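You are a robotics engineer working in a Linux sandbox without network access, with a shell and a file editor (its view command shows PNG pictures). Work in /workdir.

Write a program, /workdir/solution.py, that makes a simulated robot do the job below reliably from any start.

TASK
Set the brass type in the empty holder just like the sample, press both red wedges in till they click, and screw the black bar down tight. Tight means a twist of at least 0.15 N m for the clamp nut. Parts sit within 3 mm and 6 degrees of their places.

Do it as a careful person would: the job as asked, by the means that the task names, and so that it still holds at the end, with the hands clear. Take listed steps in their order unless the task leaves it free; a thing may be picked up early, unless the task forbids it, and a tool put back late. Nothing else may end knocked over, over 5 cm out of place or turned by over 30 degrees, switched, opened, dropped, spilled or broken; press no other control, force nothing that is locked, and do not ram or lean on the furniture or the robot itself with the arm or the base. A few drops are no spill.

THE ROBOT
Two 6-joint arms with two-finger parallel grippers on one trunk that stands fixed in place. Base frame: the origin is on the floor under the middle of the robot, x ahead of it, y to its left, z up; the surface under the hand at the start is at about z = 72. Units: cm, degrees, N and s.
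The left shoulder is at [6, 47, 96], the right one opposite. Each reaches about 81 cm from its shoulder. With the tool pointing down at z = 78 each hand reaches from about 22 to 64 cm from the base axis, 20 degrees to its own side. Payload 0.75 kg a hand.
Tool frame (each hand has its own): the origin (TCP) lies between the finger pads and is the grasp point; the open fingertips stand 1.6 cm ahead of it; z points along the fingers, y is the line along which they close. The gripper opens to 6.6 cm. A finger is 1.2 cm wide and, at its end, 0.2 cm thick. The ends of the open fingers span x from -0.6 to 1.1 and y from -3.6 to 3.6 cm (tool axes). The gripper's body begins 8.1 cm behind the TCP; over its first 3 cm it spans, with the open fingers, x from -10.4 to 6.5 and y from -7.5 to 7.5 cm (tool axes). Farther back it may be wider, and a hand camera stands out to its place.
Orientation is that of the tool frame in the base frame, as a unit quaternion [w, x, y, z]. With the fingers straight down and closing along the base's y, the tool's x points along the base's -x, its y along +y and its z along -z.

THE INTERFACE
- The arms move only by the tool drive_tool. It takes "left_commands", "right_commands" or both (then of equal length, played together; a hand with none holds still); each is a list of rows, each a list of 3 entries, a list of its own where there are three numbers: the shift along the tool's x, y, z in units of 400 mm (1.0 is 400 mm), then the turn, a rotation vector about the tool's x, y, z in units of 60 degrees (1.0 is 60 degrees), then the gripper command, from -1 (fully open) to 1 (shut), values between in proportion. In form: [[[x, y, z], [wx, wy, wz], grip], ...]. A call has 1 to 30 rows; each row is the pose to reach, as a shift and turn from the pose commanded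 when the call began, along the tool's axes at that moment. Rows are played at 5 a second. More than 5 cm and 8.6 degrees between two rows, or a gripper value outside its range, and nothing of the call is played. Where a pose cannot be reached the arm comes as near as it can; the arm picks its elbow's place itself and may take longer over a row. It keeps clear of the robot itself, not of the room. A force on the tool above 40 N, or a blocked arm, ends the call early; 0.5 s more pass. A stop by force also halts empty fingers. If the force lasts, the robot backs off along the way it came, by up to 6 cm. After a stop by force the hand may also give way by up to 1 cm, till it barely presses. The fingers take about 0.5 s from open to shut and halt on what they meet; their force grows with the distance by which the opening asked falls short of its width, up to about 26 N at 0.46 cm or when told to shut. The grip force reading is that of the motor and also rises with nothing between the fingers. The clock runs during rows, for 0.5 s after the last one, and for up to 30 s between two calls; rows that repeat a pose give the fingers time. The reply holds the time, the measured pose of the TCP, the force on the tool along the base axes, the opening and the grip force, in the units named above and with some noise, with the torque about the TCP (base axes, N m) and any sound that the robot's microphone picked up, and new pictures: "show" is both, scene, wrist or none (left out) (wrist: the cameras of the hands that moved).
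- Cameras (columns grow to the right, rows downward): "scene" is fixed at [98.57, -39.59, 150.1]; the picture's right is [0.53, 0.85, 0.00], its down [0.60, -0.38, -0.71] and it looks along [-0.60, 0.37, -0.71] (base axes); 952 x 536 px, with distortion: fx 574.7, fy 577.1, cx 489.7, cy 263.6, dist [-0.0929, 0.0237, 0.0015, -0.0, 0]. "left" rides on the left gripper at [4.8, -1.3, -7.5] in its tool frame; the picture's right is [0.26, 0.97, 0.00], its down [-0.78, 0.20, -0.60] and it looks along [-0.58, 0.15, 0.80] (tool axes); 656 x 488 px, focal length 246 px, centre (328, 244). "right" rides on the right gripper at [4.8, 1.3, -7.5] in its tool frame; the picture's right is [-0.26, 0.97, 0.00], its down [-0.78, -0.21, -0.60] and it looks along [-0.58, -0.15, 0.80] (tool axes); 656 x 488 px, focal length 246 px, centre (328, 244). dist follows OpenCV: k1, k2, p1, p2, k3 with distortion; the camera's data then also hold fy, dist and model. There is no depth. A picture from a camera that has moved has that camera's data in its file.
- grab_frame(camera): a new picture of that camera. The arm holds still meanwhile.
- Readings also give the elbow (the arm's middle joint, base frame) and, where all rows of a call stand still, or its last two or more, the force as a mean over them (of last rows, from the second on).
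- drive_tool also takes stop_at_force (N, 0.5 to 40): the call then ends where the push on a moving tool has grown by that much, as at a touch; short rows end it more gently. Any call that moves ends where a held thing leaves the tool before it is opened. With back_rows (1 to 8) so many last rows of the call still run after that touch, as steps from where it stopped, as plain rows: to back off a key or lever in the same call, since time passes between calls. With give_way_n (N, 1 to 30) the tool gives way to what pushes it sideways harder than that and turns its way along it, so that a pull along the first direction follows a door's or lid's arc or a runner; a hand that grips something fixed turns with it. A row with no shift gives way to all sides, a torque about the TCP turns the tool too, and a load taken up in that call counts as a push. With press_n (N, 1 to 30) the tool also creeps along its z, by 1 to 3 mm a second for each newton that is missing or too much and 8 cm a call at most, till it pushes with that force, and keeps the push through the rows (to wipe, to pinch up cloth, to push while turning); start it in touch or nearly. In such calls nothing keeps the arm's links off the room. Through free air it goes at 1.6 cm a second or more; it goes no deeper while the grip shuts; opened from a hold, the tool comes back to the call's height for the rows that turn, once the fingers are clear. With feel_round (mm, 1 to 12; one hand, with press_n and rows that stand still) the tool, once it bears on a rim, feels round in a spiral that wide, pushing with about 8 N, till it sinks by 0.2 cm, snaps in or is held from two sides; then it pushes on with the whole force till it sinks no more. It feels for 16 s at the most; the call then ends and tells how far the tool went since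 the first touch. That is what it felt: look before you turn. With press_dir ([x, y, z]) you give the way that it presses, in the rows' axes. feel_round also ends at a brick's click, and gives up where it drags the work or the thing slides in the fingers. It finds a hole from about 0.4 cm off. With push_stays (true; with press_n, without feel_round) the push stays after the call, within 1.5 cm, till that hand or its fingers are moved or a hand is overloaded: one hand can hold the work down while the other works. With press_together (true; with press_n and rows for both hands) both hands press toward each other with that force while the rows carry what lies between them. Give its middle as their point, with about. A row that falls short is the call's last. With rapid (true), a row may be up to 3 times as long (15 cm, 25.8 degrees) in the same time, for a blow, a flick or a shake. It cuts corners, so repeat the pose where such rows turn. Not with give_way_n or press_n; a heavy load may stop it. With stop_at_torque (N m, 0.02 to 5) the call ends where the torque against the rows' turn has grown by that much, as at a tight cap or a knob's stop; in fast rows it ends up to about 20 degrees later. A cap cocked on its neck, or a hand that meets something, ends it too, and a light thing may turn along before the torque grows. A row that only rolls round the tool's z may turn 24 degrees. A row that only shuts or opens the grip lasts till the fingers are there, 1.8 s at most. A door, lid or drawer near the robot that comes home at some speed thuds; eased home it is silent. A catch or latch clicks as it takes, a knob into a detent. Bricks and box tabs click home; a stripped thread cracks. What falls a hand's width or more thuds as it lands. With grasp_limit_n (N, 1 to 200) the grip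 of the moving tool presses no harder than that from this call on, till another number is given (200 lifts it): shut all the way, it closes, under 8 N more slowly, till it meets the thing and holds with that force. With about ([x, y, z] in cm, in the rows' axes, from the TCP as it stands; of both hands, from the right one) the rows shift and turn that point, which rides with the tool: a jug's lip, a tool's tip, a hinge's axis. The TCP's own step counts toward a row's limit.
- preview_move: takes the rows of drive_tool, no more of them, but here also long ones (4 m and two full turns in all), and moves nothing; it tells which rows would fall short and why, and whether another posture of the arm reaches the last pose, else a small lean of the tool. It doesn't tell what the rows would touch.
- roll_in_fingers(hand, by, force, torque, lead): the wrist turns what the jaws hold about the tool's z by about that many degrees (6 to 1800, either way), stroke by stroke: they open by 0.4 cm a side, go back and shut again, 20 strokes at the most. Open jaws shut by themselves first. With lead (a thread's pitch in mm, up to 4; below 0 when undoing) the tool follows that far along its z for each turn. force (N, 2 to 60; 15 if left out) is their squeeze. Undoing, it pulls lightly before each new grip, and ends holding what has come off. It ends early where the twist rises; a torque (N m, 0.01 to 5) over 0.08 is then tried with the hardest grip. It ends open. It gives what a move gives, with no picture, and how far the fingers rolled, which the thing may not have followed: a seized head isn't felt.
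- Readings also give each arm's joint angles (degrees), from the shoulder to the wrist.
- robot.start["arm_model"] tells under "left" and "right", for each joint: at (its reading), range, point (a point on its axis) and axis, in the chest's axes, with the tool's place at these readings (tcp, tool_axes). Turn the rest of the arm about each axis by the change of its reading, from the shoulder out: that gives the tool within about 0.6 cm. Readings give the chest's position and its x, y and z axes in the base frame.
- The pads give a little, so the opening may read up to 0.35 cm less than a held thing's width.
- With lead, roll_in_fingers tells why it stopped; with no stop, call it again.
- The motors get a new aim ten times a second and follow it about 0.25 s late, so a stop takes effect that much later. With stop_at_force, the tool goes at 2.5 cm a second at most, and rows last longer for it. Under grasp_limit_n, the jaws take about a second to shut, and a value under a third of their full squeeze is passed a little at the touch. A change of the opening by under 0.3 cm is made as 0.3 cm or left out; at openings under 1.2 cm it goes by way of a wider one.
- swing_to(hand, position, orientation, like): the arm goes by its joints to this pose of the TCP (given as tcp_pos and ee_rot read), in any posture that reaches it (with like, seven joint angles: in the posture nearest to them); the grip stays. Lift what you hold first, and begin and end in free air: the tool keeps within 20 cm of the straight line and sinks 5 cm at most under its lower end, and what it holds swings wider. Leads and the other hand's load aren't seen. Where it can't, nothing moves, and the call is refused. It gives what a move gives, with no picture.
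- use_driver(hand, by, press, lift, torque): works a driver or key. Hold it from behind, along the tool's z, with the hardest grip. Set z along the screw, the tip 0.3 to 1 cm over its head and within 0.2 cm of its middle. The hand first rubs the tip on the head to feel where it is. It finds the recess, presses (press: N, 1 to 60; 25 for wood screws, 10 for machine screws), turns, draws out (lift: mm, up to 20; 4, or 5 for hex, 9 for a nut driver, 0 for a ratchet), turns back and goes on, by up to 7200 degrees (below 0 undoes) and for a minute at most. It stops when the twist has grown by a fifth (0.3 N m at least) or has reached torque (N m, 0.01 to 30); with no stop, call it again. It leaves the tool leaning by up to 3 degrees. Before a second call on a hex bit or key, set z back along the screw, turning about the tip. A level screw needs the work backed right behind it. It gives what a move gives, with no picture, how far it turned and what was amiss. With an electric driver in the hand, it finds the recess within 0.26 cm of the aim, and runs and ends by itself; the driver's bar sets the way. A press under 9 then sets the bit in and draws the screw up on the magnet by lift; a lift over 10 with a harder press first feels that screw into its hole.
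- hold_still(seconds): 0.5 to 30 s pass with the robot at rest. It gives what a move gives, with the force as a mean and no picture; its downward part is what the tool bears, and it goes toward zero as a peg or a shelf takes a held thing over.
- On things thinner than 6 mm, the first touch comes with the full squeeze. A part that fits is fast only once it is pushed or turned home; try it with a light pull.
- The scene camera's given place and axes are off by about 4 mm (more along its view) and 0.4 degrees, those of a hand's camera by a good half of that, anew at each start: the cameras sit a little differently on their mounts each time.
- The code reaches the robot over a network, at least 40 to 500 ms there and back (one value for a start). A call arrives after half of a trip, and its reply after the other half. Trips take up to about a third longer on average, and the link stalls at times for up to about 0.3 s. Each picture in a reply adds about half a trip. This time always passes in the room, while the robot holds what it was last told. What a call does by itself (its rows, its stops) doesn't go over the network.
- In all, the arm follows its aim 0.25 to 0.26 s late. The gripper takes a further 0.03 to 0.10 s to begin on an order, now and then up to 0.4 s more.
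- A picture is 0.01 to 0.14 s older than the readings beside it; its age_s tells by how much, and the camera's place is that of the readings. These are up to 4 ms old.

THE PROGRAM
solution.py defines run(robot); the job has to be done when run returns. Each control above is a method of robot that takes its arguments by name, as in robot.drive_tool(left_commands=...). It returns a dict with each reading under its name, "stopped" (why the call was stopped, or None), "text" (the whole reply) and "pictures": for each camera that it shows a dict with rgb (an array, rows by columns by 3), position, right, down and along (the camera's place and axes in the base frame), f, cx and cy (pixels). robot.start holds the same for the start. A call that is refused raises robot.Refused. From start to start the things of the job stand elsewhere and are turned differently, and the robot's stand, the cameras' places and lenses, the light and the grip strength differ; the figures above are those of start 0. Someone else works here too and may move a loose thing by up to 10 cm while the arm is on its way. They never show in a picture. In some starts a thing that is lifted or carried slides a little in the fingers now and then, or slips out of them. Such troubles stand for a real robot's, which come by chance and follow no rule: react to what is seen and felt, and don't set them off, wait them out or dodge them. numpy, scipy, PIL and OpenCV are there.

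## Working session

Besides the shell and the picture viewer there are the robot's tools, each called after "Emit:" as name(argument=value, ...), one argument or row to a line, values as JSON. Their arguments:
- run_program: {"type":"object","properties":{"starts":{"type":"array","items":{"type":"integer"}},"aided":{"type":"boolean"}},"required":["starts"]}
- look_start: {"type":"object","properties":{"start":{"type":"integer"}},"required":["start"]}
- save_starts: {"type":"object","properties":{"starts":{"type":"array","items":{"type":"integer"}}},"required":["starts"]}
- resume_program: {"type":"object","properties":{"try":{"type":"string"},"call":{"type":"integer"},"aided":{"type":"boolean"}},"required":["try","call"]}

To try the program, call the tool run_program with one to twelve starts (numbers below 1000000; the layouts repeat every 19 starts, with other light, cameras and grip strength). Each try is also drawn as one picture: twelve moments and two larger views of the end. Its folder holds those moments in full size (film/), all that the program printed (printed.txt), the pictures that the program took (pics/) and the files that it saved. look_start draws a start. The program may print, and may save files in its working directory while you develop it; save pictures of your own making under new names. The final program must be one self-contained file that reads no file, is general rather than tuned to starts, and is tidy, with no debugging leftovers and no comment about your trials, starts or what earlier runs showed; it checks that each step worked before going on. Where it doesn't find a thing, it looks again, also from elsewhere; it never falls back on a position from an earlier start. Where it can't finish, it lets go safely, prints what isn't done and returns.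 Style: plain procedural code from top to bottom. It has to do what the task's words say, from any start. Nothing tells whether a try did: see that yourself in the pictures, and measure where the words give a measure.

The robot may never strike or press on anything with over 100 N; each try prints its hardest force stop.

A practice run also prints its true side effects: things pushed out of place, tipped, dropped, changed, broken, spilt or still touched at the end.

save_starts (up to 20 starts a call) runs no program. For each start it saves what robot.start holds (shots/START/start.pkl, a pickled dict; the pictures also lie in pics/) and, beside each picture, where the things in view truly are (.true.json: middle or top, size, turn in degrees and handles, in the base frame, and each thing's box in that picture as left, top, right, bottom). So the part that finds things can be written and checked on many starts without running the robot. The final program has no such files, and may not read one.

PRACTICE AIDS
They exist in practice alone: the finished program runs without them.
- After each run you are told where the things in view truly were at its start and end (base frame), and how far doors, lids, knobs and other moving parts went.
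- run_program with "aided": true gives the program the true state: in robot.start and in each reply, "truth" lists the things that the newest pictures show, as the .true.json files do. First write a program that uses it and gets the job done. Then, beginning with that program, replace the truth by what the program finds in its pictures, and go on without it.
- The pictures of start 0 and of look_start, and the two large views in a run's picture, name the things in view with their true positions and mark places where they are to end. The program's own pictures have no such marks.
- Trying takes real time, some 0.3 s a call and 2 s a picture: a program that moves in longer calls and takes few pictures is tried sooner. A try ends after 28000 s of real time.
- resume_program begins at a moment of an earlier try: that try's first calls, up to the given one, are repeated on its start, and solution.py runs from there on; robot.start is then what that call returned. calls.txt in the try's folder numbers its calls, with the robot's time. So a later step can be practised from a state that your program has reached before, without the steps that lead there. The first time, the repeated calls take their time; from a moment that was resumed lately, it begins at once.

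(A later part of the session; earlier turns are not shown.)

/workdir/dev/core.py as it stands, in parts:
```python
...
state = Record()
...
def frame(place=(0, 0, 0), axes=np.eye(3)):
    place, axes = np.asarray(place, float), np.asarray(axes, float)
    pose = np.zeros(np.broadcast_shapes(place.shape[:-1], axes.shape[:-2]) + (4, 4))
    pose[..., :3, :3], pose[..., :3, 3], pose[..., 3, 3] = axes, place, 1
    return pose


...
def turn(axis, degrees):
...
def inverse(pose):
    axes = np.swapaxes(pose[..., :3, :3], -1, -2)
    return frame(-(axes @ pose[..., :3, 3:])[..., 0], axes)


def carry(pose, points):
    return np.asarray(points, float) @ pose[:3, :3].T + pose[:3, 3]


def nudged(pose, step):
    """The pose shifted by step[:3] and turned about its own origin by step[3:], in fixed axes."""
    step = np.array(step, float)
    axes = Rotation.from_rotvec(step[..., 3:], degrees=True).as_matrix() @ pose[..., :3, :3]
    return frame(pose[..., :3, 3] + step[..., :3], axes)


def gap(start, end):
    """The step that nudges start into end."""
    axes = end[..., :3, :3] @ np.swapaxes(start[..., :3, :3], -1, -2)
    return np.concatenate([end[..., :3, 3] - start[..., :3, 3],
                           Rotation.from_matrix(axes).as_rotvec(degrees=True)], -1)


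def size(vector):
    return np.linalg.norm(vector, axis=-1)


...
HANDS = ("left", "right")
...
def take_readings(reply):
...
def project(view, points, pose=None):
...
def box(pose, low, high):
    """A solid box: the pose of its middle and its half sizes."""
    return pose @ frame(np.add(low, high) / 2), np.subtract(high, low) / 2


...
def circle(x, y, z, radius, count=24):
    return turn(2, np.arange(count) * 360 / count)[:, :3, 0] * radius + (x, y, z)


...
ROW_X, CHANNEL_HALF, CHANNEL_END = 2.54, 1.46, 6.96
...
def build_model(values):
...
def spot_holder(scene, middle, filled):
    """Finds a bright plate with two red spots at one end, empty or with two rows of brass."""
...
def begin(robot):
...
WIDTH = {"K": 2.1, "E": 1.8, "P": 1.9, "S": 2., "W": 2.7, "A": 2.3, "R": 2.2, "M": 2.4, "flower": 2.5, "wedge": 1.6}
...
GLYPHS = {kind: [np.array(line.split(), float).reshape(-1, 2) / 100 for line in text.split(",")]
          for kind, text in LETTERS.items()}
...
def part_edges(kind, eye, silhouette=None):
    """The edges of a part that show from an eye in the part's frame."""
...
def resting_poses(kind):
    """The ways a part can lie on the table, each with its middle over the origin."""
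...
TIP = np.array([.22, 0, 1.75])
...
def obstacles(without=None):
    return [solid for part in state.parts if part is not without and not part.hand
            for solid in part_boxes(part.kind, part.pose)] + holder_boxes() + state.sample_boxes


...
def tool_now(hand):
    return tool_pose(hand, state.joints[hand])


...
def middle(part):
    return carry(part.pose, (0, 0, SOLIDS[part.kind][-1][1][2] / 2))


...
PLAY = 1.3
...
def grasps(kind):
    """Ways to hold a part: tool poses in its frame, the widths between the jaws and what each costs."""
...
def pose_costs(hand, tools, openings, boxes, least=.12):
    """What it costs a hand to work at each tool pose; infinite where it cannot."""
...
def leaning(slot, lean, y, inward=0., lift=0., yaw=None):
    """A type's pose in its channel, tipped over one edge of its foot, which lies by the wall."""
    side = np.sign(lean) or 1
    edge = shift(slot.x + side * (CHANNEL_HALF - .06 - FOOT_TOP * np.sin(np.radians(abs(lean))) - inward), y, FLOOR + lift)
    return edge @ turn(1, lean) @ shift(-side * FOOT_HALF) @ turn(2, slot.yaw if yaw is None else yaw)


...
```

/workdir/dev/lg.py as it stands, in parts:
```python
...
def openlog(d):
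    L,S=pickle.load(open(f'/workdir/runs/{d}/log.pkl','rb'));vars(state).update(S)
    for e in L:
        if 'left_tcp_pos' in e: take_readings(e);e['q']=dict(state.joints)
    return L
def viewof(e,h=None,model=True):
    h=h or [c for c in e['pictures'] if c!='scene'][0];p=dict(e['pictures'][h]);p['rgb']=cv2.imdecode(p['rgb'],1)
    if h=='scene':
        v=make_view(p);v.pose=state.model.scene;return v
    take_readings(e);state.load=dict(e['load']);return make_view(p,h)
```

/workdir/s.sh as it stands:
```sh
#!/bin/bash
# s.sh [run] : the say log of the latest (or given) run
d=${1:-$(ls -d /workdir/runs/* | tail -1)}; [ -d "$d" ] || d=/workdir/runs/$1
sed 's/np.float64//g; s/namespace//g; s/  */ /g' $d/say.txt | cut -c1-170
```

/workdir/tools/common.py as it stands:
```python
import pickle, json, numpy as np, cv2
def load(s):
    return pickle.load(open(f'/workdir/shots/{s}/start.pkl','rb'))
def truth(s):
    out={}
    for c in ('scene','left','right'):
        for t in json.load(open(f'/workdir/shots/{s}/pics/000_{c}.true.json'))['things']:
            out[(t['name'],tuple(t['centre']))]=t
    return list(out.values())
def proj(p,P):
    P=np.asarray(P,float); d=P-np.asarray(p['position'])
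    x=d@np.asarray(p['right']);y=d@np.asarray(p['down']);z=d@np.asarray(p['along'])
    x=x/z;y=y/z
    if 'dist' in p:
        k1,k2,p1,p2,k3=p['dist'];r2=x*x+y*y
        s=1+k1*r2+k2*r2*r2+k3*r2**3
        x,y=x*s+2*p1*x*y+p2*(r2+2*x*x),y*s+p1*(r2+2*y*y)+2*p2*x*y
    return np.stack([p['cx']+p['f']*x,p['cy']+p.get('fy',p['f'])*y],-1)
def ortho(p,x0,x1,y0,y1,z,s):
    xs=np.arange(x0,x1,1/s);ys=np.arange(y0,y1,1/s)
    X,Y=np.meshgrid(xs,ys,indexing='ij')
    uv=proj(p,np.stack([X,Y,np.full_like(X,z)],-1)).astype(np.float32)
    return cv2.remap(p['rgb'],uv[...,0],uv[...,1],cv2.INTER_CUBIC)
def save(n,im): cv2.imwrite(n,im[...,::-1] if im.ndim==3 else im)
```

```bash
cd /workdir; cat src/80*.py dev/e5.py dev/e6.py; ./s.sh 015_start0; cat dev/show.py dev/lg.py
```

```text
# ---------------------------------------------------------------- the rows of type

def read_sample():
    """The places of all types in the holder, row by row, as the sample shows them."""
    points = carry(state.sample, np.vstack([grid(x, x, -7, 6, FLOOR + GLYPH_TOP, 1)[0] for x in (-ROW_X, ROW_X)]))
    x, y = state.sample[:2, 3]
    weights, letters = np.ones(len(points)), []
    for _ in range(8):
        view, shown = look(points, weights, 19)
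        weights *= 1 - .7 * shown
        for find in spot_faces(view, list(GLYPHS), FLOOR, (x - 7, x + 7, y - 11, y + 11)):
            find.place = carry(inverse(state.sample), find.pose[:3, 3])
            same = [old for old in letters if size(old.place - find.place) < 1.2]
            if abs(abs(find.place[0]) - ROW_X) < 1.2 and all(old.match < find.match for old in same):
                letters = [old for old in letters if size(old.place - find.place) >= 1.2] + [find]
        slots, whole = [], True
        for row_x in (ROW_X, -ROW_X):
            row = sorted((find for find in letters if find.place[0] * row_x > 0), key=lambda find: find.place[1])
            widths = np.array([WIDTH[find.kind] for find in row])
            places = np.cumsum(widths) - widths / 2 - CHANNEL_END
            whole &= abs(2 * CHANNEL_END - widths.sum() - WIDTH["wedge"]) < .6 and all(find.match > .8 for find in row)
            whole = whole and np.ptp(places - [find.place[1] for find in row]) < .45
            slots += [Record(kind=find.kind, x=row_x, y=place, part=None,
                             yaw=90 * np.sign((inverse(state.sample) @ find.pose)[1, 0])) for find, place in zip(row, places)]
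        if whole:
            return slots
    raise Trouble("the sample could not be read")


def leaning(slot, lean, y, inward=0., lift=0., yaw=None):
    """A type's pose in its channel, tipped over one edge of its foot, which lies by the wall."""
    side = np.sign(lean) or 1
    edge = shift(slot.x + side * (CHANNEL_HALF - .06 - FOOT_TOP * np.sin(np.radians(abs(lean))) - inward), y, FLOOR + lift)
    return edge @ turn(1, lean) @ shift(-side * FOOT_HALF) @ turn(2, slot.yaw if yaw is None else yaw)


def ways_into_row(slot, hand, tools, widths, part=None):
    """Ways to bring a type into its place, and what each costs with each grasp."""
    boxes = obstacles(part)
    slim = [(pose, half - (0, .2 * (abs(pose[0, 3] - slot.x) < .5 and pose[2, 3] > RIM), 0)) for pose, half in boxes]
    ways, costs = [], []
    for yaw in (slot.yaw, -slot.yaw)[:1 + (slot.kind == "flower")]:
        for lean in (-16, -24, 16):
            for ahead in (.6, 1.2):
                entry = pose_costs(hand, leaning(slot, lean, slot.y + ahead, .6, .3, yaw) @ tools, widths, boxes) + ahead
                some = np.flatnonzero(np.isfinite(entry) & (widths == 2 * BODY_HALF))
                for rest, short in itertools.product(np.sign(lean) * np.array([0, 6, 11]), (0, ahead)):
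                    last = leaning(slot, rest, slot.y + short, yaw=yaw) @ tools[some]
                    cost = np.full(len(tools), np.inf)
                    cost[some] = entry[some] / 2 + pose_costs(hand, last, widths[some], slim, 0) / 2 + abs(rest) / 12 + 5 * short
                    ways.append(Record(yaw=yaw, lean=lean, ahead=ahead, rest=rest, short=short))
                    costs.append(cost)
    return ways, np.array(costs)


def set_type(slot):
    part = fetch(slot.kind, lambda hand, tools, widths: ways_into_row(slot, hand, tools, widths)[1].min(0))
    hand = part.hand
    for stage in range(2):
        ways, costs = ways_into_row(slot, hand, part.grasp[None], np.array([part.width]))
        if np.isfinite(costs.min()) or not stage:
            way = ways[costs.argmin()]
        if not stage:
            hover(hand, leaning(slot, way.lean, slot.y + way.ahead, .6, .3, way.yaw) @ part.grasp)
            before = part.grasp  # DEV
            share = see_in_hand(part)
            say('in hand', share, gap(np.eye(4), inverse(before) @ part.grasp), state.opening[hand])  # DEV
    say('way', way, float(costs.min()))  # DEV
    side = np.sign(way.lean)
    entry = leaning(slot, way.lean, slot.y + way.ahead, .6, .35, way.yaw) @ part.grasp
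    move(hand, [shift(z=2.) @ entry, entry])
    say('entry', gap(entry @ inverse(part.grasp), tool_now(hand) @ inverse(part.grasp)))  # DEV
    poses = [leaning(slot, way.lean, slot.y + way.ahead, 0, .3, way.yaw), leaning(slot, way.lean, slot.y + way.ahead, yaw=way.yaw),
             leaning(slot, way.rest, slot.y + way.ahead, yaw=way.yaw)]
    move(hand, [pose @ part.grasp for pose in poses], 4., [(2 * side, 0, 0), (2 * side, 0, -3), (side, 0, -3)])
    say('down', gap(poses[-1], tool_now(hand) @ inverse(part.grasp)))  # DEV
    last = leaning(slot, way.rest, slot.y + way.short, yaw=way.yaw)
    move(hand, [last @ part.grasp] * 2, 4., [(0, 0, 0), (0, 0 if way.short else -4, -1)], rest=2)
    say('slid', gap(last, tool_now(hand) @ inverse(part.grasp)), np.array(state.reply[hand + '_mean force']))  # DEV
    ease(hand)
    let_go(part)
    rise(hand)
    state.asked[hand] = FULL_OPENING
    set_jaws(hand, FULL_OPENING, 2)
    part.placed, part.pose, slot.part = True, leaning(slot, 0, slot.y + way.short, yaw=way.yaw), part
    view = snap(hand)
    if sight_camera(view, ((5, 3), (3, 2)), obstacles()):
        calibrate()
    pose, share, count = fit_part([view], part.kind, part.pose, np.array([.3, .4, .2, 3, 5, 3]), others=obstacles(part),
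                                  reaches=(10, 6, 3, 2), silhouette=CONTRAST)
    say('placed', slot.kind, gap(leaning(slot, 0, slot.y, yaw=way.yaw), pose), share, count)  # DEV


def ways_for_wedge(x, hand, tools, widths):
    boxes = [(pose, half - (0, .2 * (abs(pose[0, 3] - x) < .5 and pose[2, 3] > RIM), 0)) for pose, half in obstacles()]
    ways, costs, some = [], [], np.flatnonzero(widths == 2 * WEDGE_HALF)
    for yaw, lean in itertools.product((-90, 90), (0, -6, -12, -18)):
        ways.append(shift(x - WEDGE_HALF, 6.05, FLOOR) @ turn(1, lean) @ shift(WEDGE_HALF) @ turn(2, yaw))
        costs.append(np.full(len(tools), np.inf))
        costs[-1][some] = pose_costs(hand, ways[-1] @ tools[some], widths[some], boxes, 0) + abs(lean) / 6
    return ways, np.array(costs)
def main(robot):
    restore(robot, '/workdir/runs/010_start0/cp_survey.pkl')
    robot.tag = 'sample'
    state.slots = read_sample(); say([(s.kind, s.x, round(s.y, 2), s.yaw) for s in state.slots])
    for i, slot in enumerate(state.slots):
        checkpoint('slot%d' % i)
        robot.tag = 'type%d' % i; t0 = time.time()
        set_type(slot); say('time', time.time() - t0)
    checkpoint("rows")
def main(robot):
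    restore(robot, '/workdir/runs/014_start0/cp_rows.pkl')
    for p in state.parts: p.up = np.zeros(3)
    for x in (-ROW_X, ROW_X):
        robot.tag = 'wedge'
        part = fetch('wedge', lambda hand, tools, widths: ways_for_wedge(x, hand, tools, widths)[1].min(0)); hand = part.hand
        ways, costs = ways_for_wedge(x, hand, part.grasp[None], np.array([part.width])); goal = ways[costs.argmin()]
        say('goal', gap(np.eye(4), goal), float(costs.min()))
        hover(hand, goal @ part.grasp); b = part.grasp; say('in hand', see_in_hand(part), gap(np.eye(4), inverse(b) @ part.grasp), state.opening[hand])
        checkpoint('wedge%d' % (x > 0))
        err = lambda: gap(goal, tool_now(hand) @ inverse(part.grasp))
        entry = shift(0, .4, 1.05) @ goal @ part.grasp
        move(hand, [shift(z=2.5) @ entry, entry]); say('entry', err())
        move(hand, [shift(0, -.1, 1.05) @ goal @ part.grasp] * 2, 4., [(0, 0, 0), (0, -6, 0)]); say('pack', err())
        move(hand, [shift(0, -.1, .9) @ goal @ part.grasp, goal @ part.grasp], 4., [(0, -1, 0), (0, 0, -3)], rest=2); say('down', err(), heard(), np.array(state.reply[hand + '_mean force']))
        if x < 0:
            for f in (6, 10, 15, 20, 25):
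                move(hand, [goal @ part.grasp], 6., [(0, 0, -f)], rest=3); say(f, err(), heard(), np.array(state.reply[hand + '_mean force']))
                if heard(): break
        ease(hand); let_go(part); rise(hand); part.placed = True; part.pose = shift(x, 6.05, FLOOR) @ turn(2, 90)
        set_jaws(hand, 6.6); snap(hand); say(truth_of('wedge'))
        if x > 0:
            checkpoint('press')
            hand, tool = poke_pose(carry(part.pose, (0, 0, WEDGE_TOP)) + (0, .1, 0), part); state.asked[hand] = 0
            say('poke', hand, np.degrees(np.arccos(-tool[2, 2])))
            hover(hand, tool); move(hand, [shift(z=1) @ tool]); settle(hand, shift(z=1) @ tool)
            for f in (2, 6, 10, 15, 20, 25, 30):
                move(hand, [tool], 6., [(0, 0, -f)], rest=3); say(f, gap(tool, tool_now(hand)), heard(), np.array(state.reply[hand + '_mean force']))
                if heard(): break
            rise(hand); set_jaws(hand, 6.6); snap(hand); say(truth_of('wedge'))
    checkpoint('wedges')
 12 540.5 plan wedge left 5.58 [ -12.51 7.13 0.79 -112.14 26.95 112.2 ] tilt 37.45 False
 18 556.9 goal [ -2.55 6.05 1.31 4.71 -4.71 -89.91] 3.13
 20 562.7 in hand 0.88 [ 0.85 -0.02 -0.8 -0.17 -8.92 0.01] 2.01
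 20 562.7 checkpoint wedge0
 21 564.4 entry [-0.03 0.56 1. 0.12 0.07 0.1 ]
 22 566.2 pack [-0.43 -0.59 1.18 -0.06 -0.22 -0.54]
 23 568.1 down [-0.28 0.08 -0.04 0.07 0.19 -0.11] [-1.02 0.75 4.42]
 24 569.7 6 [-0.21 0.06 -0.19 0.13 0.19 -0.18] [-4.07 2.63 7.12]
 25 571.5 10 [-0.17 0.05 -0.2 0.05 0.46 0.35] [ 0.48 -2.44 10.81]
 26 573.5 15 [-0.2 0.05 -0.2 0.15 0.29 -0.27] [ 1.06 -1.72 13.5 ]
 27 575.6 20 [-0.12 0.09 -0.26 0.21 0.2 0.15] [ 2.21 -2.46 17.92]
 28 577.8 25 [-0.15 0.1 -0.25 0.21 0.06 -0.12] [ 4.43 -5.17 18.72]
 34 583.9 [([59.2, -3.5, 72.8], 127.0, 90), ([49.6, 5.3, 75.0], 90.0, 21)]
"""show.py run n1 n2 ... : crops of wrist pictures nearest after these calls"""
from lg import *
L=openlog(sys.argv[1]);ims=[]
for a in sys.argv[2:]:
    e=[e for e in L if e.get('pictures') and e['n']>=int(a)][0];v=viewof(e);ims.append(cv2.resize(v.image[40:300,170:490],None,fx=1.5,fy=1.5,interpolation=cv2.INTER_CUBIC).clip(0,255).astype(np.uint8));cv2.putText(ims[-1],str(e['n']),(5,25),0,.8,(0,255,0),2)
n=min(len(ims),3)
while len(ims)%n: ims.append(ims[0]*0)
save('/workdir/v/m.png',np.vstack([np.hstack(ims[i:i+n]) for i in range(0,len(ims),n)]))
import sys,pickle,time; sys.path[:0]=['/workdir/dev','/workdir/tools']
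from core import *; import core
from common import save
np.set_printoptions(linewidth=200,suppress=True,precision=2)
def openlog(d):
    L,S=pickle.load(open(f'/workdir/runs/{d}/log.pkl','rb'));vars(state).update(S)
    for e in L:
        if 'left_tcp_pos' in e: take_readings(e);e['q']=dict(state.joints)
    return L
def viewof(e,h=None,model=True):
    h=h or [c for c in e['pictures'] if c!='scene'][0];p=dict(e['pictures'][h]);p['rgb']=cv2.imdecode(p['rgb'],1)
    if h=='scene':
        v=make_view(p);v.pose=state.model.scene;return v
    take_readings(e);state.load=dict(e['load']);return make_view(p,h)
```

```bash
cd /workdir; python dev/show.py 015_start0 5 12 14 20 34; ls runs/015_start0 runs/015_start0/film; cat runs/015_start0/printed.txt | tail -30
```

```text
runs/015_start0:
calls.txt
cp_wedge0.pkl
film
film.png
log.pkl
pics
printed.txt
say.txt
solution.py

runs/015_start0/film:
00_88s.png
01_107s.png
02_131s.png
03_159s.png
04_193s.png
05_229s.png
06_284s.png
07_334s.png
08_397s.png
09_469s.png
10_551s.png
11_584s.png
Traceback (most recent call last):
  File "solution.py", line 1401, in run
    try: main(Spy(robot))
         ~~~~^^^^^^^^^^^^
  File "solution.py", line 1425, in main
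    part = fetch('wedge', lambda hand, tools, widths: ways_for_wedge(x, hand, tools, widths)[1].min(0)); hand = part.hand
  File "solution.py", line 1241, in fetch
    raise Trouble("no hand can get at the " + kind)
<run_path>.Trouble: no hand can get at the wedge
Traceback (most recent call last):
  File "/workdir/dev/show.py", line 5, in <module>
    e=[e for e in L if e.get('pictures') and e['n']>=int(a)][0];v=viewof(e);ims.append(cv2.resize(v.image[40:300,170:490],None,fx=1.5,fy=1.5,interpolation=cv2.INTER_CUBIC).clip(0,255).astype(np.uint8));cv2.putText(ims[-1],str(e['n']),(5,25),0,.8,(0,255,0),2)
                                                                  ~~~~~~^^^
  File "/workdir/dev/lg.py", line 11, in viewof
    h=h or [c for c in e['pictures'] if c!='scene'][0];p=dict(e['pictures'][h]);p['rgb']=cv2.imdecode(p['rgb'],1)
           ~~~~~~~~~~~~~~~~~~~~~~~~~~~~~~~~~~~~~~~~^^^
IndexError: list index out of range
```

```bash
cd /workdir; sed -i "s/if e.get('pictures') and e\['n'\]>=int(a)/if set(e.get('pictures') or ())-{'scene'} and e['n']>=int(a)/" dev/show.py; python dev/show.py 015_start0 5 12 14 20 32
```

```text
(no output)
```

View /workdir/v/m.png

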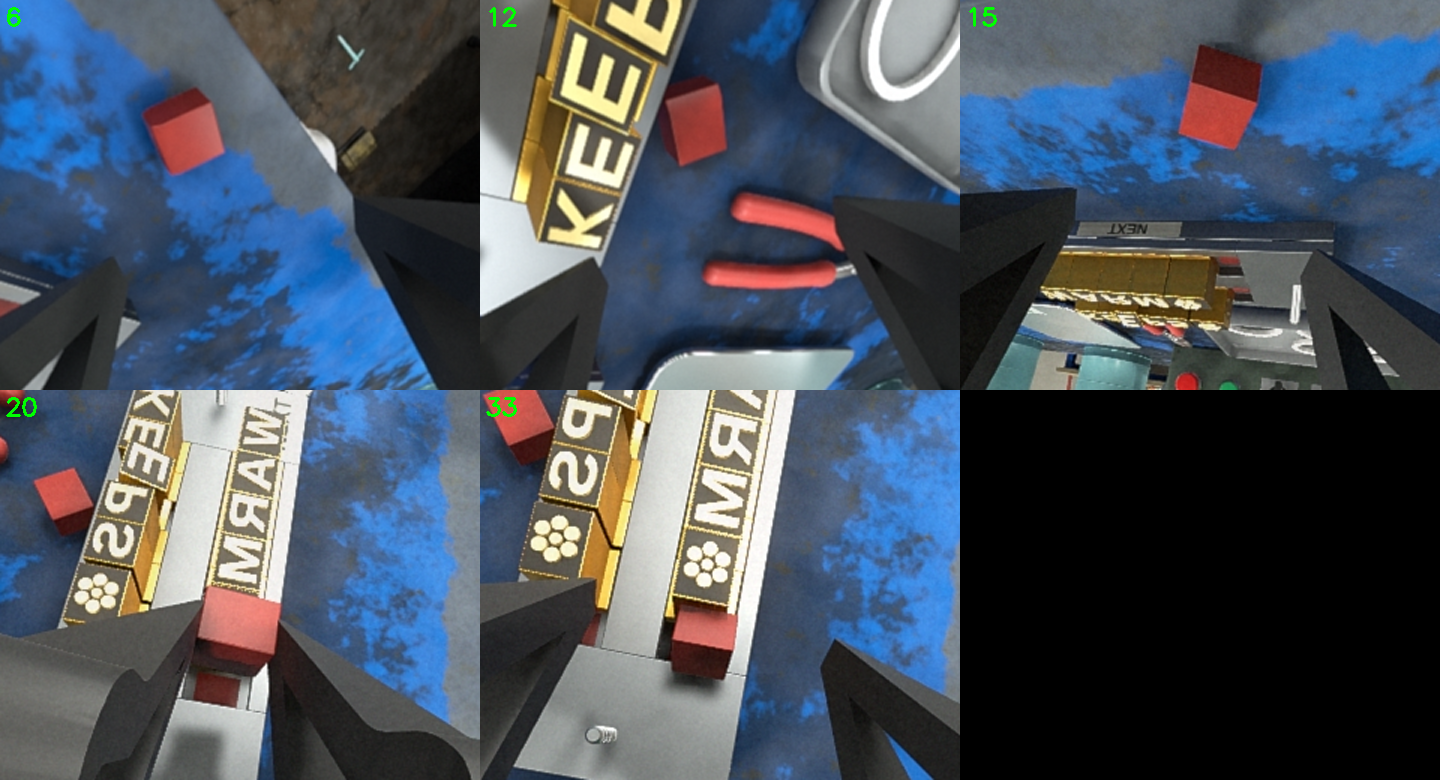

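View /workdir/runs/015_start0/film.png

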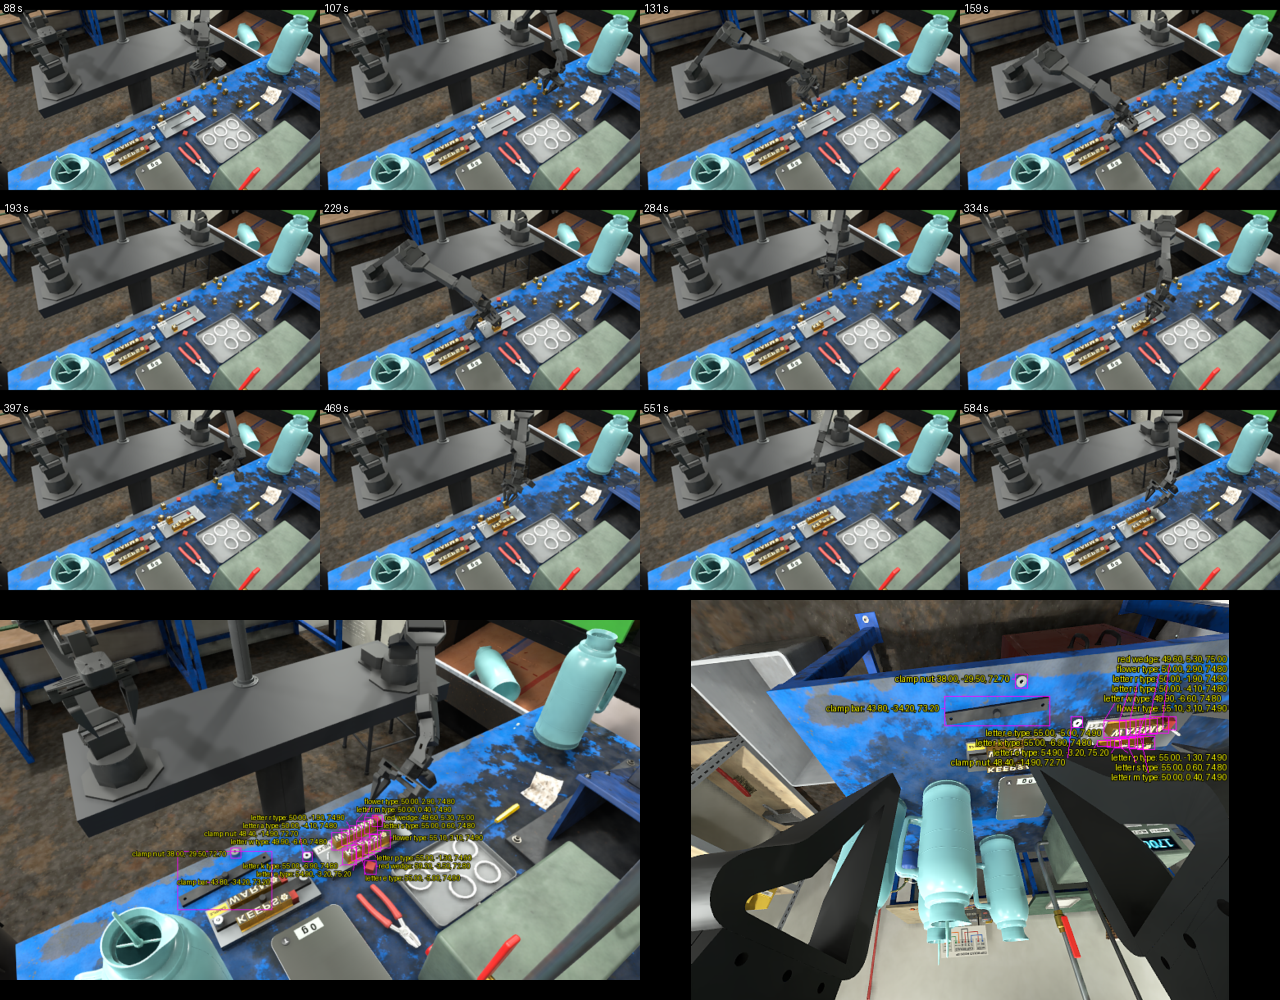

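```bash
cd /workdir; cat > dev/t23.py <<'E'
from lg import *
L=openlog('015_start0')
for e in L[11:24]:
    if 'left_tcp_pos' not in e: continue
    take_readings(e);state.load=dict(e['load']);t=tool_now('left')
    print(e['n'],e['name'],e['rows'],round(e['clock'],1),carry(t,TIP),t[:3,2],t[:3,1],e['left_width'],e['left_grasp_force'],e['left_ft_force'],e['stopped'])
    for w in e.get('truth',[]):
        if 'wedge' in w['name']: print('     ',carry(inverse(nudged(state.site,state.values[:6])),w['centre']),w['yaw'],w['tilt'])
E
python dev/t23.py; cat dev/t17.py; ls shots; ls shots/0 shots/0/pics; python -c "
import json;d=json.load(open('/workdir/shots/0/pics/000_scene.true.json'));print(type(d));print(json.dumps(d)[:900])"
```

```text
12 drive_tool 1 540.5 [-23.68  51.44  37.18] [ 0.18 -0.04 -0.98] [-0.17  0.98 -0.07] 6.59 0.1 [1.2, 0.4, -0.1] None
      [ 6.18 -2.6   0.85] 127.0 90
      [-14.06   7.72   0.87] -28.0 90
13 drive_tool 17 546.3 [-23.69  51.44  37.19] [ 0.18 -0.04 -0.98] [-0.17  0.98 -0.07] 6.59 0.2 [0.9, 0.4, -0.4] None
      [ 6.18 -2.6   0.85] 127.0 90
      [-14.06   7.72   0.87] -28.0 90
14 drive_tool 19 550.7 [-14.08   7.88   6.16] [ 0.54 -0.28 -0.8 ] [ 0.46  0.89 -0.  ] 6.59 0.0 [-0.8, 1.5, -0.1] None
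      [ 6.18 -2.6   0.85] 127.0 90
      [-14.06   7.72   0.87] -28.0 90
15 drive_tool 1 551.5 [-14.07   7.87   6.16] [ 0.54 -0.28 -0.8 ] [ 0.46  0.89 -0.  ] 6.59 0.1 [-0.5, 0.9, -0.1] None
      [ 6.18 -2.6   0.85] 127.0 90
      [-14.06   7.72   0.87] -28.0 90
16 drive_tool 6 553.4 [-14.08   7.89   0.81] [ 0.54 -0.28 -0.79] [0.47 0.88 0.  ] 3.4 0.0 [-0.6, 0.2, 1.5] None
      [ 6.18 -2.6   0.85] 127.0 90
      [-14.06   7.72   0.87] -28.0 90
17 drive_tool 4 555.0 [-13.98   7.74   0.82] [ 0.54 -0.29 -0.79] [ 0.47  0.88 -0.  ] 2.01 25.6 [-0.7, -0.1, 0.7] None
      [ 6.18 -2.6   0.85] 127.0 90
      [-13.96   7.62   0.87] 122.0 90
18 drive_tool 6 556.9 [-14.17   8.02   6.63] [ 0.54 -0.29 -0.79] [ 0.47  0.88 -0.  ] 2.01 25.9 [1.0, -1.6, -3.0] None
      [ 6.18 -2.6   0.85] 127.0 90
      [-14.15   7.92   6.67] 74.0 90
19 drive_tool 22 561.9 [-2.75  6.22  7.87] [ 0.06 -0.79 -0.61] [-0.99  0.01 -0.11] 2.01 26.0 [-2.3, 1.4, -0.3] None
      [ 6.18 -2.6   0.85] 127.0 90
      [-3.16  6.16  7.35] 90.0 6
20 drive_tool 1 562.7 [-2.74  6.22  7.88] [ 0.06 -0.79 -0.61] [-0.99  0.01 -0.11] 2.01 26.3 [-2.7, 1.0, 0.6] None
      [ 6.18 -2.6   0.85] 127.0 90
      [-3.16  6.16  7.35] 90.0 6
21 drive_tool 5 564.4 [-2.83  6.97  4.91] [ 0.07 -0.69 -0.72] [-0.99  0.   -0.1 ] 2.01 25.8 [-1.8, 2.6, 0.4] None
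      [ 6.18 -2.6   0.85] 127.0 90
      [-3.26  6.96  4.35] 91.0 10
22 drive_tool 6 566.2 [-3.24  5.83  5.08] [ 0.07 -0.69 -0.72] [-0.99  0.01 -0.11] 2.01 26.2 [-0.1, 5.4, -2.6] None
      [ 6.18 -2.6   0.85] 127.0 90
      [-3.66  5.86  4.55] 90.0 10
23 drive_tool 6 568.1 [-3.08  6.48  3.86] [ 0.07 -0.69 -0.72] [-1.   0.  -0.1] 2.01 25.4 [-1.1, 0.7, 5.6] None
      [ 6.18 -2.6   0.85] 127.0 90
      [-3.56  6.46  3.35] 91.0 10
24 drive_tool 5 569.7 [-3.01  6.46  3.71] [ 0.07 -0.69 -0.72] [-1.    0.01 -0.1 ] 2.01 26.2 [-4.1, 2.9, 7.7] None
      [ 6.18 -2.6   0.85] 127.0 90
      [-3.46  6.46  3.15] 91.0 10
from lg import *
core.say=print
L=openlog('010_start0')
slot=Record(kind='K',x=ROW_X,y=-5.91,yaw=-90)
for p in state.parts:
    if p.kind in 'KEPSW':
        t0=time.time();slot.kind=p.kind;pl=plan_grasp(p,lambda hand,tools,widths: ways_into_row(slot,hand,tools,widths)[1].min(0));print(p.kind,pl.cost,pl.hand,pl.stop is not None and gap(np.eye(4),pl.stop),gap(np.eye(4),pl.grasp),time.time()-t0)
0
1
10
11
12
13
14
15
16
17
18
2
3
4
5
6
7
8
9
shots/0:
pics
start.pkl

shots/0/pics:
000_left.json
000_left.png
000_left.true.json
000_right.json
000_right.png
000_right.true.json
000_scene.json
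000_scene.png
000_scene.true.json
<class 'dict'>
{"time_s": 0.0, "things": [{"name": "letter k type", "centre": [48.8, 33.0, 73.6], "size": [2.1, 2.8, 3.3], "yaw": 175.0, "tilt": 0, "foot_top_z": [72.0, 75.3], "box": [660, 233, 680, 255]}, {"name": "letter e type", "centre": [43.9, 7.5, 73.6], "size": [1.8, 2.8, 3.3], "yaw": -46.0, "tilt": 0, "foot_top_z": [72.0, 75.3], "box": [541, 269, 558, 290]}, {"name": "letter e type", "centre": [57.2, 16.9, 73.6], "size": [1.8, 2.8, 3.3], "yaw": -118.0, "tilt": 0, "foot_top_z": [72.0, 75.3], "box": [630, 295, 647, 317]}, {"name": "letter p type", "centre": [40.0, 40.9, 73.6], "size": [1.9, 2.8, 3.3], "yaw": -3.0, "tilt": 0, "foot_top_z": [72.0, 75.3], "box": [659, 195, 676, 216]}, {"name": "letter s type", "centre": [50.9, 22.5, 73.6], "size": [2.0, 2.8, 3.3], "yaw": -107.0, "tilt": 0, "foot_top_z": [72.0, 75.3], "box": [629, 260, 647, 282]}, {"name": "flower type", "centre": [59.9, 33.1, 73.6],
```

```bash
cd /workdir; python -c "
import json;d=json.load(open('/workdir/shots/0/pics/000_scene.true.json'))
for t in d['things'][11:]: print({k:v for k,v in t.items() if k!='box'})
print([k for k in d])"; cat > dev/t23.py <<'E'
from lg import *
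L=openlog('015_start0')
print(gap(np.eye(4),nudged(state.site,state.values[:6])))
for t in L[19]['truth']: print(t['name'],t['centre'],t['yaw'],t['tilt'])
E
python dev/t23.py
```

```text
{'name': 'clamp bar', 'centre': [43.8, -34.2, 73.2], 'size': [22.8, 2.7, 2.4], 'yaw': -87.0, 'tilt': 0, 'foot_top_z': [72.0, 74.4]}
{'name': 'red wedge', 'centre': [59.2, -3.5, 72.8], 'size': [1.6, 2.1, 2.4], 'yaw': 127.0, 'tilt': 90, 'foot_top_z': [72.0, 73.6]}
{'name': 'clamp nut', 'centre': [48.4, -14.9, 72.7], 'size': [2.2, 2.2, 1.3], 'yaw': 118.0, 'tilt': 0, 'foot_top_z': [72.0, 73.3]}
{'name': 'red wedge', 'centre': [38.9, 6.7, 72.8], 'size': [1.6, 2.1, 2.4], 'yaw': -28.0, 'tilt': 90, 'foot_top_z': [72.0, 73.6]}
{'name': 'clamp nut', 'centre': [38.0, -29.5, 72.7], 'size': [2.2, 2.2, 1.3], 'yaw': -86.0, 'tilt': 0, 'foot_top_z': [72.0, 73.3]}
['time_s', 'things']
[53.   -0.94 71.95  0.02 -0.07  0.33]
letter k type [55.0, -6.9, 74.8] -90.0 0
letter e type [54.9, -3.2, 75.2] -90.0 16
letter e type [55.0, -5.0, 74.9] -90.0 0
letter p type [55.0, -1.3, 74.9] -90.0 0
letter s type [55.0, 0.6, 74.8] -90.0 0
flower type [55.1, 3.1, 74.9] -89.0 0
letter w type [49.9, -6.6, 74.8] -90.0 0
letter a type [50.0, -4.1, 74.8] -90.0 0
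letter r type [50.0, -1.8, 74.8] -90.0 0
letter m type [49.9, 0.5, 74.8] -90.0 0
flower type [50.0, 2.9, 74.9] -90.0 0
clamp bar [43.8, -34.2, 73.2] -87.0 0
red wedge [59.2, -3.5, 72.8] 127.0 90
clamp nut [48.4, -14.9, 72.7] 118.0 0
red wedge [49.8, 5.2, 79.3] 90.0 6
clamp nut [38.0, -29.5, 72.7] -86.0 0
```

```bash
cd /workdir; cat > dev/t23.py <<'E'
from lg import *
L=openlog('015_start0')
S=pickle.load(open('runs/015_start0/cp_wedge0.pkl','rb'))
part=[p for p in S['parts'] if p.hand][0]
def overlay(v,kind,poses,win,k=5):
    x0,x1,y0,y1=win
    im=cv2.resize(v.image[y0:y1,x0:x1],None,fx=k,fy=k,interpolation=cv2.INTER_CUBIC).clip(0,255).astype(np.uint8)
    for pose,c in zip(poses,[(0,255,0),(0,255,255),(255,255,0),(255,0,255)]):
        e=part_edges(kind,carry(inverse(pose),v.pose[:3,3]))
        for p in project(v,carry(pose,e[:,:3])): cv2.circle(im,tuple(((p-[x0,y0]+.5)*k).astype(int)),1,c,-1)
    return im
state.values=L[19]['values'];state.model=build_model(state.values)
v=viewof(L[19]);tool=tool_now('left')
fit=tool@inverse(part.grasp)
before=part.grasp@inverse(nudged(np.eye(4),[0.85,-0.02,-0.8,-0.17,-8.92,0.01]))
a=overlay(v,'wedge',[tool@inverse(before),fit],(270,390,130,260))
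print(gap(np.eye(4),before),carry(before,TIP),carry(part.grasp,TIP))
state.values=L[14]['values'];state.model=build_model(state.values)
v=viewof(L[14]);take_readings(L[16]);p=tool_now('left')@inverse(before)
b=overlay(v,'wedge',[p],(290,410,40,170))
save('v/m.png',np.hstack([a,b]))
E
python dev/t23.py
```

```text
[ -1.61  -0.     2.56 161.43  -0.01  79.62] [-0.09 -0.    1.67] [-0.36  0.01  2.6 ]
```

View /workdir/v/m.png

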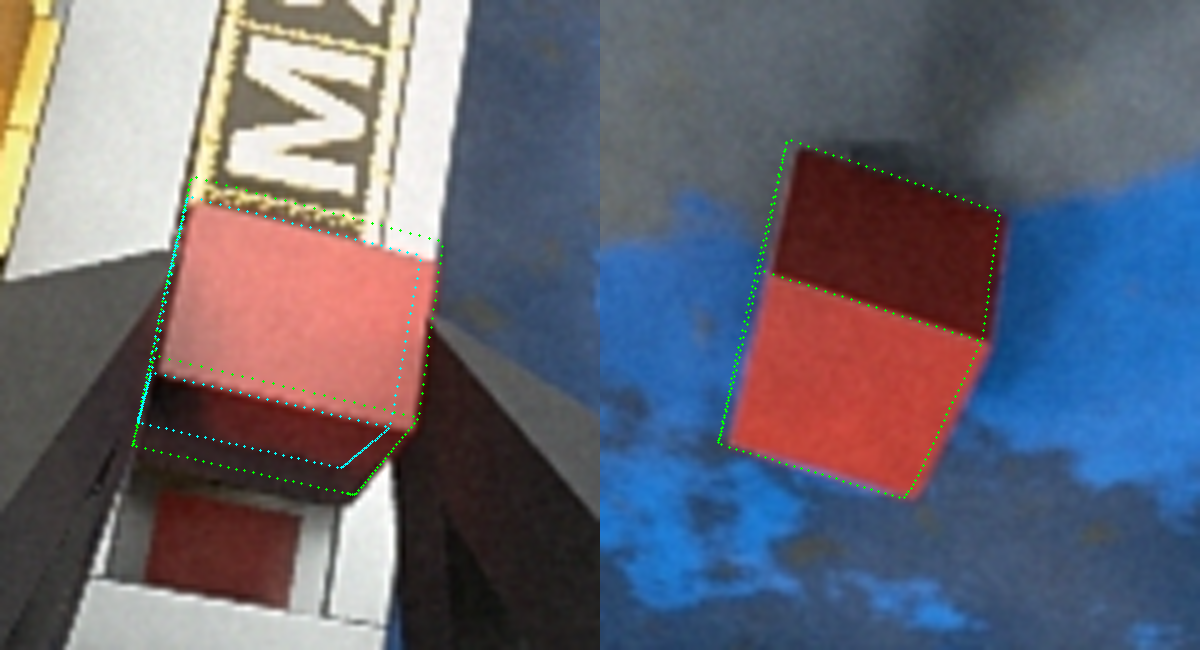

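```bash
cd /workdir; cat > dev/layouts.py <<'E'
from lg import *
import json
NAMES={'clamp bar':'bar','red wedge':'wedge','clamp nut':'nut','flower type':'flower'}
class R:
    def __init__(s,st): s.start=st
def true_things(n):
    seen=[]
    for cam in ('scene','left','right'):
        for t in json.load(open(f'/workdir/shots/{n}/pics/000_{cam}.true.json'))['things']:
            if not any(o['name']==t['name'] and size(np.subtract(o['centre'],t['centre']))<.5 for o in seen): seen.append(t)
    return seen
def load(n):
    st=pickle.load(open(f'/workdir/shots/{n}/start.pkl','rb'));begin(R(st))
    state.parts, state.random = [], np.random.default_rng(0)
    _, state.sample = spot_holder(state.scene, np.eye(4), True)
    state.sample_boxes = [box(state.sample, (-5.3, -12.6, 0), (5.3, 12.6, 1.9)), box(state.sample, (-4.1, -11.8, 0), (4.1, 11.8, 4.6))]
    site=inverse(nudged(state.site,state.values[:6]))
    for t in true_things(n):
        kind=NAMES.get(t['name']) or (t['name'][7].upper() if t['name'].startswith('letter') else None)
        if not kind: continue
        c=carry(site,t['centre'])*(1,1,0);pose=frame(c)@turn(2,t['yaw'])
        if kind=='wedge' and t['tilt']>45: pose=pose@turn(2,180)@resting_poses('wedge')[1]
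        state.parts.append(Record(kind=kind,pose=pose,hand=None,placed=False,up=pose[:3,2],truth=t))
def slots():
    out=[]
    for x,row in ((ROW_X,['K','E','E','P','S','flower']),(-ROW_X,['W','A','R','M','flower'])):
        w=np.array([WIDTH[k] for k in row])
        out+=[Record(kind=k,x=x,y=y,yaw=-90,part=None) for k,y in zip(row,np.cumsum(w)-w/2-CHANNEL_END)]
    return out
def fill():
    for s in slots():
        p=next((p for p in state.parts if p.kind==s.kind and not p.placed),None)
        if p is None: p=Record(kind=s.kind,hand=None);state.parts.append(p)
        p.placed=True;p.pose=leaning(s,0,s.y)
E
cat > dev/t24.py <<'E'
from layouts import *
for n in range(19):
    load(n);line='%2d %s n%d'%(n,np.round(state.site[:2,3]),len(state.parts))
    def takes(p):
        w=grasps(p.kind);return min((w.cost+pose_costs(h,p.pose@w.tool,w.width+PLAY,obstacles(p))).min() for h in HANDS)
    ws=[p for p in state.parts if p.kind in('wedge','nut','bar')];a=[takes(p) for p in ws];worst=max(takes(p) for p in state.parts if p.kind in GLYPHS);fill();b=[takes(p) for p in ws]
    print(line,'T%.1f'%worst,' '.join('%s(%.0f,%.0f)%.1f/%.1f'%(p.kind[0],*middle(p)[:2],u,v) for p,u,v in sorted(zip(ws,a,b),key=lambda r:r[0].kind)), {p.truth['tilt'] for p in ws if p.kind=='wedge'})
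E
python dev/t24.py
```

```text
 0 [52. -0.] n16 T1.3 b(-8,-34)0.2/0.2 n(-4,-14)0.6/0.6 n(-14,-29)0.4/0.4 w(7,-3)inf/inf w(-13,7)0.3/0.3 {90}
 1 [48. -1.] n16 T0.4 b(-6,-30)0.2/0.2 n(-15,-3)0.5/0.5 n(-11,-5)0.5/0.5 w(-13,-10)0.2/0.2 w(-10,13)0.3/0.3 {90}
 2 [53. -1.] n16 T2.7 b(-9,-30)0.2/0.2 n(-14,-24)0.4/0.4 n(-5,-14)0.6/0.6 w(-11,22)0.2/0.2 w(-10,30)0.2/0.2 {90}
 3 [57. -7.] n16 T0.9 b(-7,-28)0.2/0.2 n(-11,-8)0.5/0.5 n(-12,-25)0.4/0.4 w(1,16)1.1/1.0 w(-12,17)0.4/0.4 {90}
 4 [48.  5.] n16 T0.4 b(-5,-36)0.2/0.2 n(6,-5)inf/inf n(-15,-9)0.5/0.5 w(-16,-19)0.2/0.2 w(-15,-0)0.3/0.3 {90}
 5 [53.  4.] n16 T0.4 b(-10,-27)0.2/0.2 n(-4,-19)0.6/0.6 n(-5,-34)0.4/0.4 w(-15,-10)0.4/0.4 w(-10,-6)0.6/0.6 {90}
 6 [47.  4.] n16 T0.4 b(-12,-6)0.3/0.3 n(7,-10)2.1/2.6 n(-6,-15)0.5/0.5 w(-15,30)0.3/0.3 w(7,10)1.9/1.9 {90}
 7 [42. -1.] n16 T1.3 b(-9,-19)0.2/0.2 n(-11,13)0.4/0.4 n(-14,7)0.4/0.4 w(-1,20)0.2/0.2 w(7,-11)0.5/0.5 {90}
 8 [43. -1.] n16 T0.5 b(-6,-37)0.2/0.2 n(-14,2)0.5/0.5 n(-13,-8)0.4/0.4 w(-14,18)0.2/0.2 w(-8,-22)0.2/0.2 {90}
 9 [58. -6.] n16 T1.0 b(-8,-28)0.2/0.2 n(-13,9)1.0/1.0 n(-3,-13)2.9/2.9 w(-11,24)0.3/0.3 w(-3,28)0.5/0.5 {90}
10 [48.  3.] n16 T1.8 b(-10,-26)0.2/0.2 n(-16,-10)0.4/0.4 n(-15,20)0.4/0.4 w(5,21)0.3/0.3 w(-8,27)0.2/0.2 {90}
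11 [42. -0.] n16 T1.4 b(-7,-32)0.2/0.2 n(-9,13)0.4/0.4 n(-6,-12)0.4/0.4 w(-13,24)0.2/0.2 w(3,-14)inf/inf {90}
12 [52. -2.] n16 T2.0 b(-9,-14)0.3/0.3 n(6,-3)inf/inf n(-16,-8)0.4/0.4 w(-10,1)0.7/0.7 w(-11,34)0.2/0.2 {90}
13 [57. -7.] n16 T1.9 b(-6,-32)0.2/0.2 n(-9,-11)0.5/0.5 n(-6,-18)0.5/0.5 w(-12,5)0.9/0.9 w(-7,8)1.3/1.3 {90}
14 [58. -1.] n16 T1.3 b(-12,-27)0.2/0.2 n(-12,20)0.4/0.4 n(-5,-25)0.5/0.5 w(5,16)2.0/1.3 w(-9,9)0.7/0.7 {90}
15 [47.  4.] n16 T0.5 b(-6,-21)0.2/0.2 n(-7,1)0.7/0.7 n(-12,-19)0.4/0.4 w(6,21)0.4/0.4 w(-14,-13)0.2/0.2 {90}
16 [57. -1.] n16 Tinf b(-10,-26)0.2/0.2 n(-5,-28)0.5/0.5 n(-8,-11)0.7/0.7 w(-5,-18)0.5/0.5 w(-13,-11)0.4/0.4 {90}
17 [53. -1.] n16 T0.6 b(-9,-26)0.2/0.2 n(-13,-11)0.4/0.4 n(6,-7)inf/inf w(-2,-14)3.4/3.4 w(0,17)0.6/0.6 {90}
18 [58. -6.] n16 Tinf b(-11,-33)0.2/0.2 n(-10,-10)0.5/0.5 n(-10,-18)0.4/0.4 w(-11,-2)0.5/0.5 w(-15,-2)0.4/0.4 {90}
```

```bash
cd /workdir; cat > dev/t25.py <<'E'
from layouts import *
for n in (0,4,11,12,16,17,18,9):
    load(n)
    def takes(p,lean=0,play=PLAY,boxes=None):
        w=grasps(p.kind);best=(np.inf,)
        for h in HANDS:
            for s in (-1,1):
                t=p.pose@w.tool@frame(TIP)@turn(0,s*lean)@frame(-TIP)
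                c=w.cost+pose_costs(h,t,w.width+play,obstacles(p) if boxes is None else boxes)
                if c.min()<best[0]: best=(round(c.min(),1),h[0],round(np.degrees(np.arccos(-t[c.argmin(),2,2]))),round(np.degrees(np.arctan2(*t[c.argmin(),1::-1,1]))))
        return str(best).replace('np.float64','').replace(' ','')
    hard=[p for p in state.parts if takes(p).startswith('(inf')]
    for p in hard:
        print(n,p.kind,p.truth['centre'],middle(p),p.truth['yaw'],'free',takes(p,boxes=[]),'play.8',takes(p,0,.8),*['L%d '%l+takes(p,l) for l in (8,16,24)])
    fill()
    for p in hard:
        if not p.placed: print('    filled',takes(p,0,.8),*['L%d '%l+takes(p,l) for l in (8,16,24)])
E
python dev/t25.py
```

```text
0 wedge [59.2, -3.5, 72.8] [ 7.24 -2.87  0.8 ] 127.0 free ((2.3),'r',37,127) play.8 (inf,) L8 (inf,) L16 (inf,) L24 (inf,)
    filled (inf,) L8 (inf,) L16 (inf,) L24 (inf,)
4 nut [54.4, 0.0, 72.7] [ 6.18 -4.65  0.65] 132.0 free ((2.6),'l',38,-123) play.8 (inf,) L8 (inf,) L16 (inf,) L24 (inf,)
    filled (inf,) L8 (inf,) L16 (inf,) L24 (inf,)
11 wedge [44.9, -15.0, 72.8] [  2.67 -13.88   0.8 ] -133.0 free ((0.3),'r',8,137) play.8 ((3.3),'r',7,137) L8 (inf,) L16 (inf,) L24 (inf,)
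    filled ((3.3),'r',7,137) L8 (inf,) L16 (inf,) L24 (inf,)
12 nut [59.0, -3.8, 72.7] [ 6.45 -2.94  0.65] -82.0 free ((3.0),'r',38,128) play.8 (inf,) L8 (inf,) L16 (inf,) L24 (inf,)
    filled (inf,) L8 (inf,) L16 (inf,) L24 (inf,)
16 E [61.2, -15.9, 73.6] [  3.66 -14.65   1.55] -166.0 free ((0.8),'r',30,-76) play.8 (inf,) L8 (inf,) L16 ((2.6),'r',16,14) L24 ((2.2),'r',25,17)
17 nut [58.5, -7.8, 72.7] [ 5.63 -6.63  0.65] 168.0 free ((1.9),'r',30,-42) play.8 (inf,) L8 (inf,) L16 (inf,) L24 (inf,)
    filled (inf,) L8 (inf,) L16 (inf,) L24 (inf,)
18 S [63.1, 8.9, 73.6] [ 4.71 15.28  1.55] 13.0 free (inf,) play.8 (inf,) L8 (inf,) L16 ((2.0),'l',40,23) L24 ((1.8),'l',38,-154)
```

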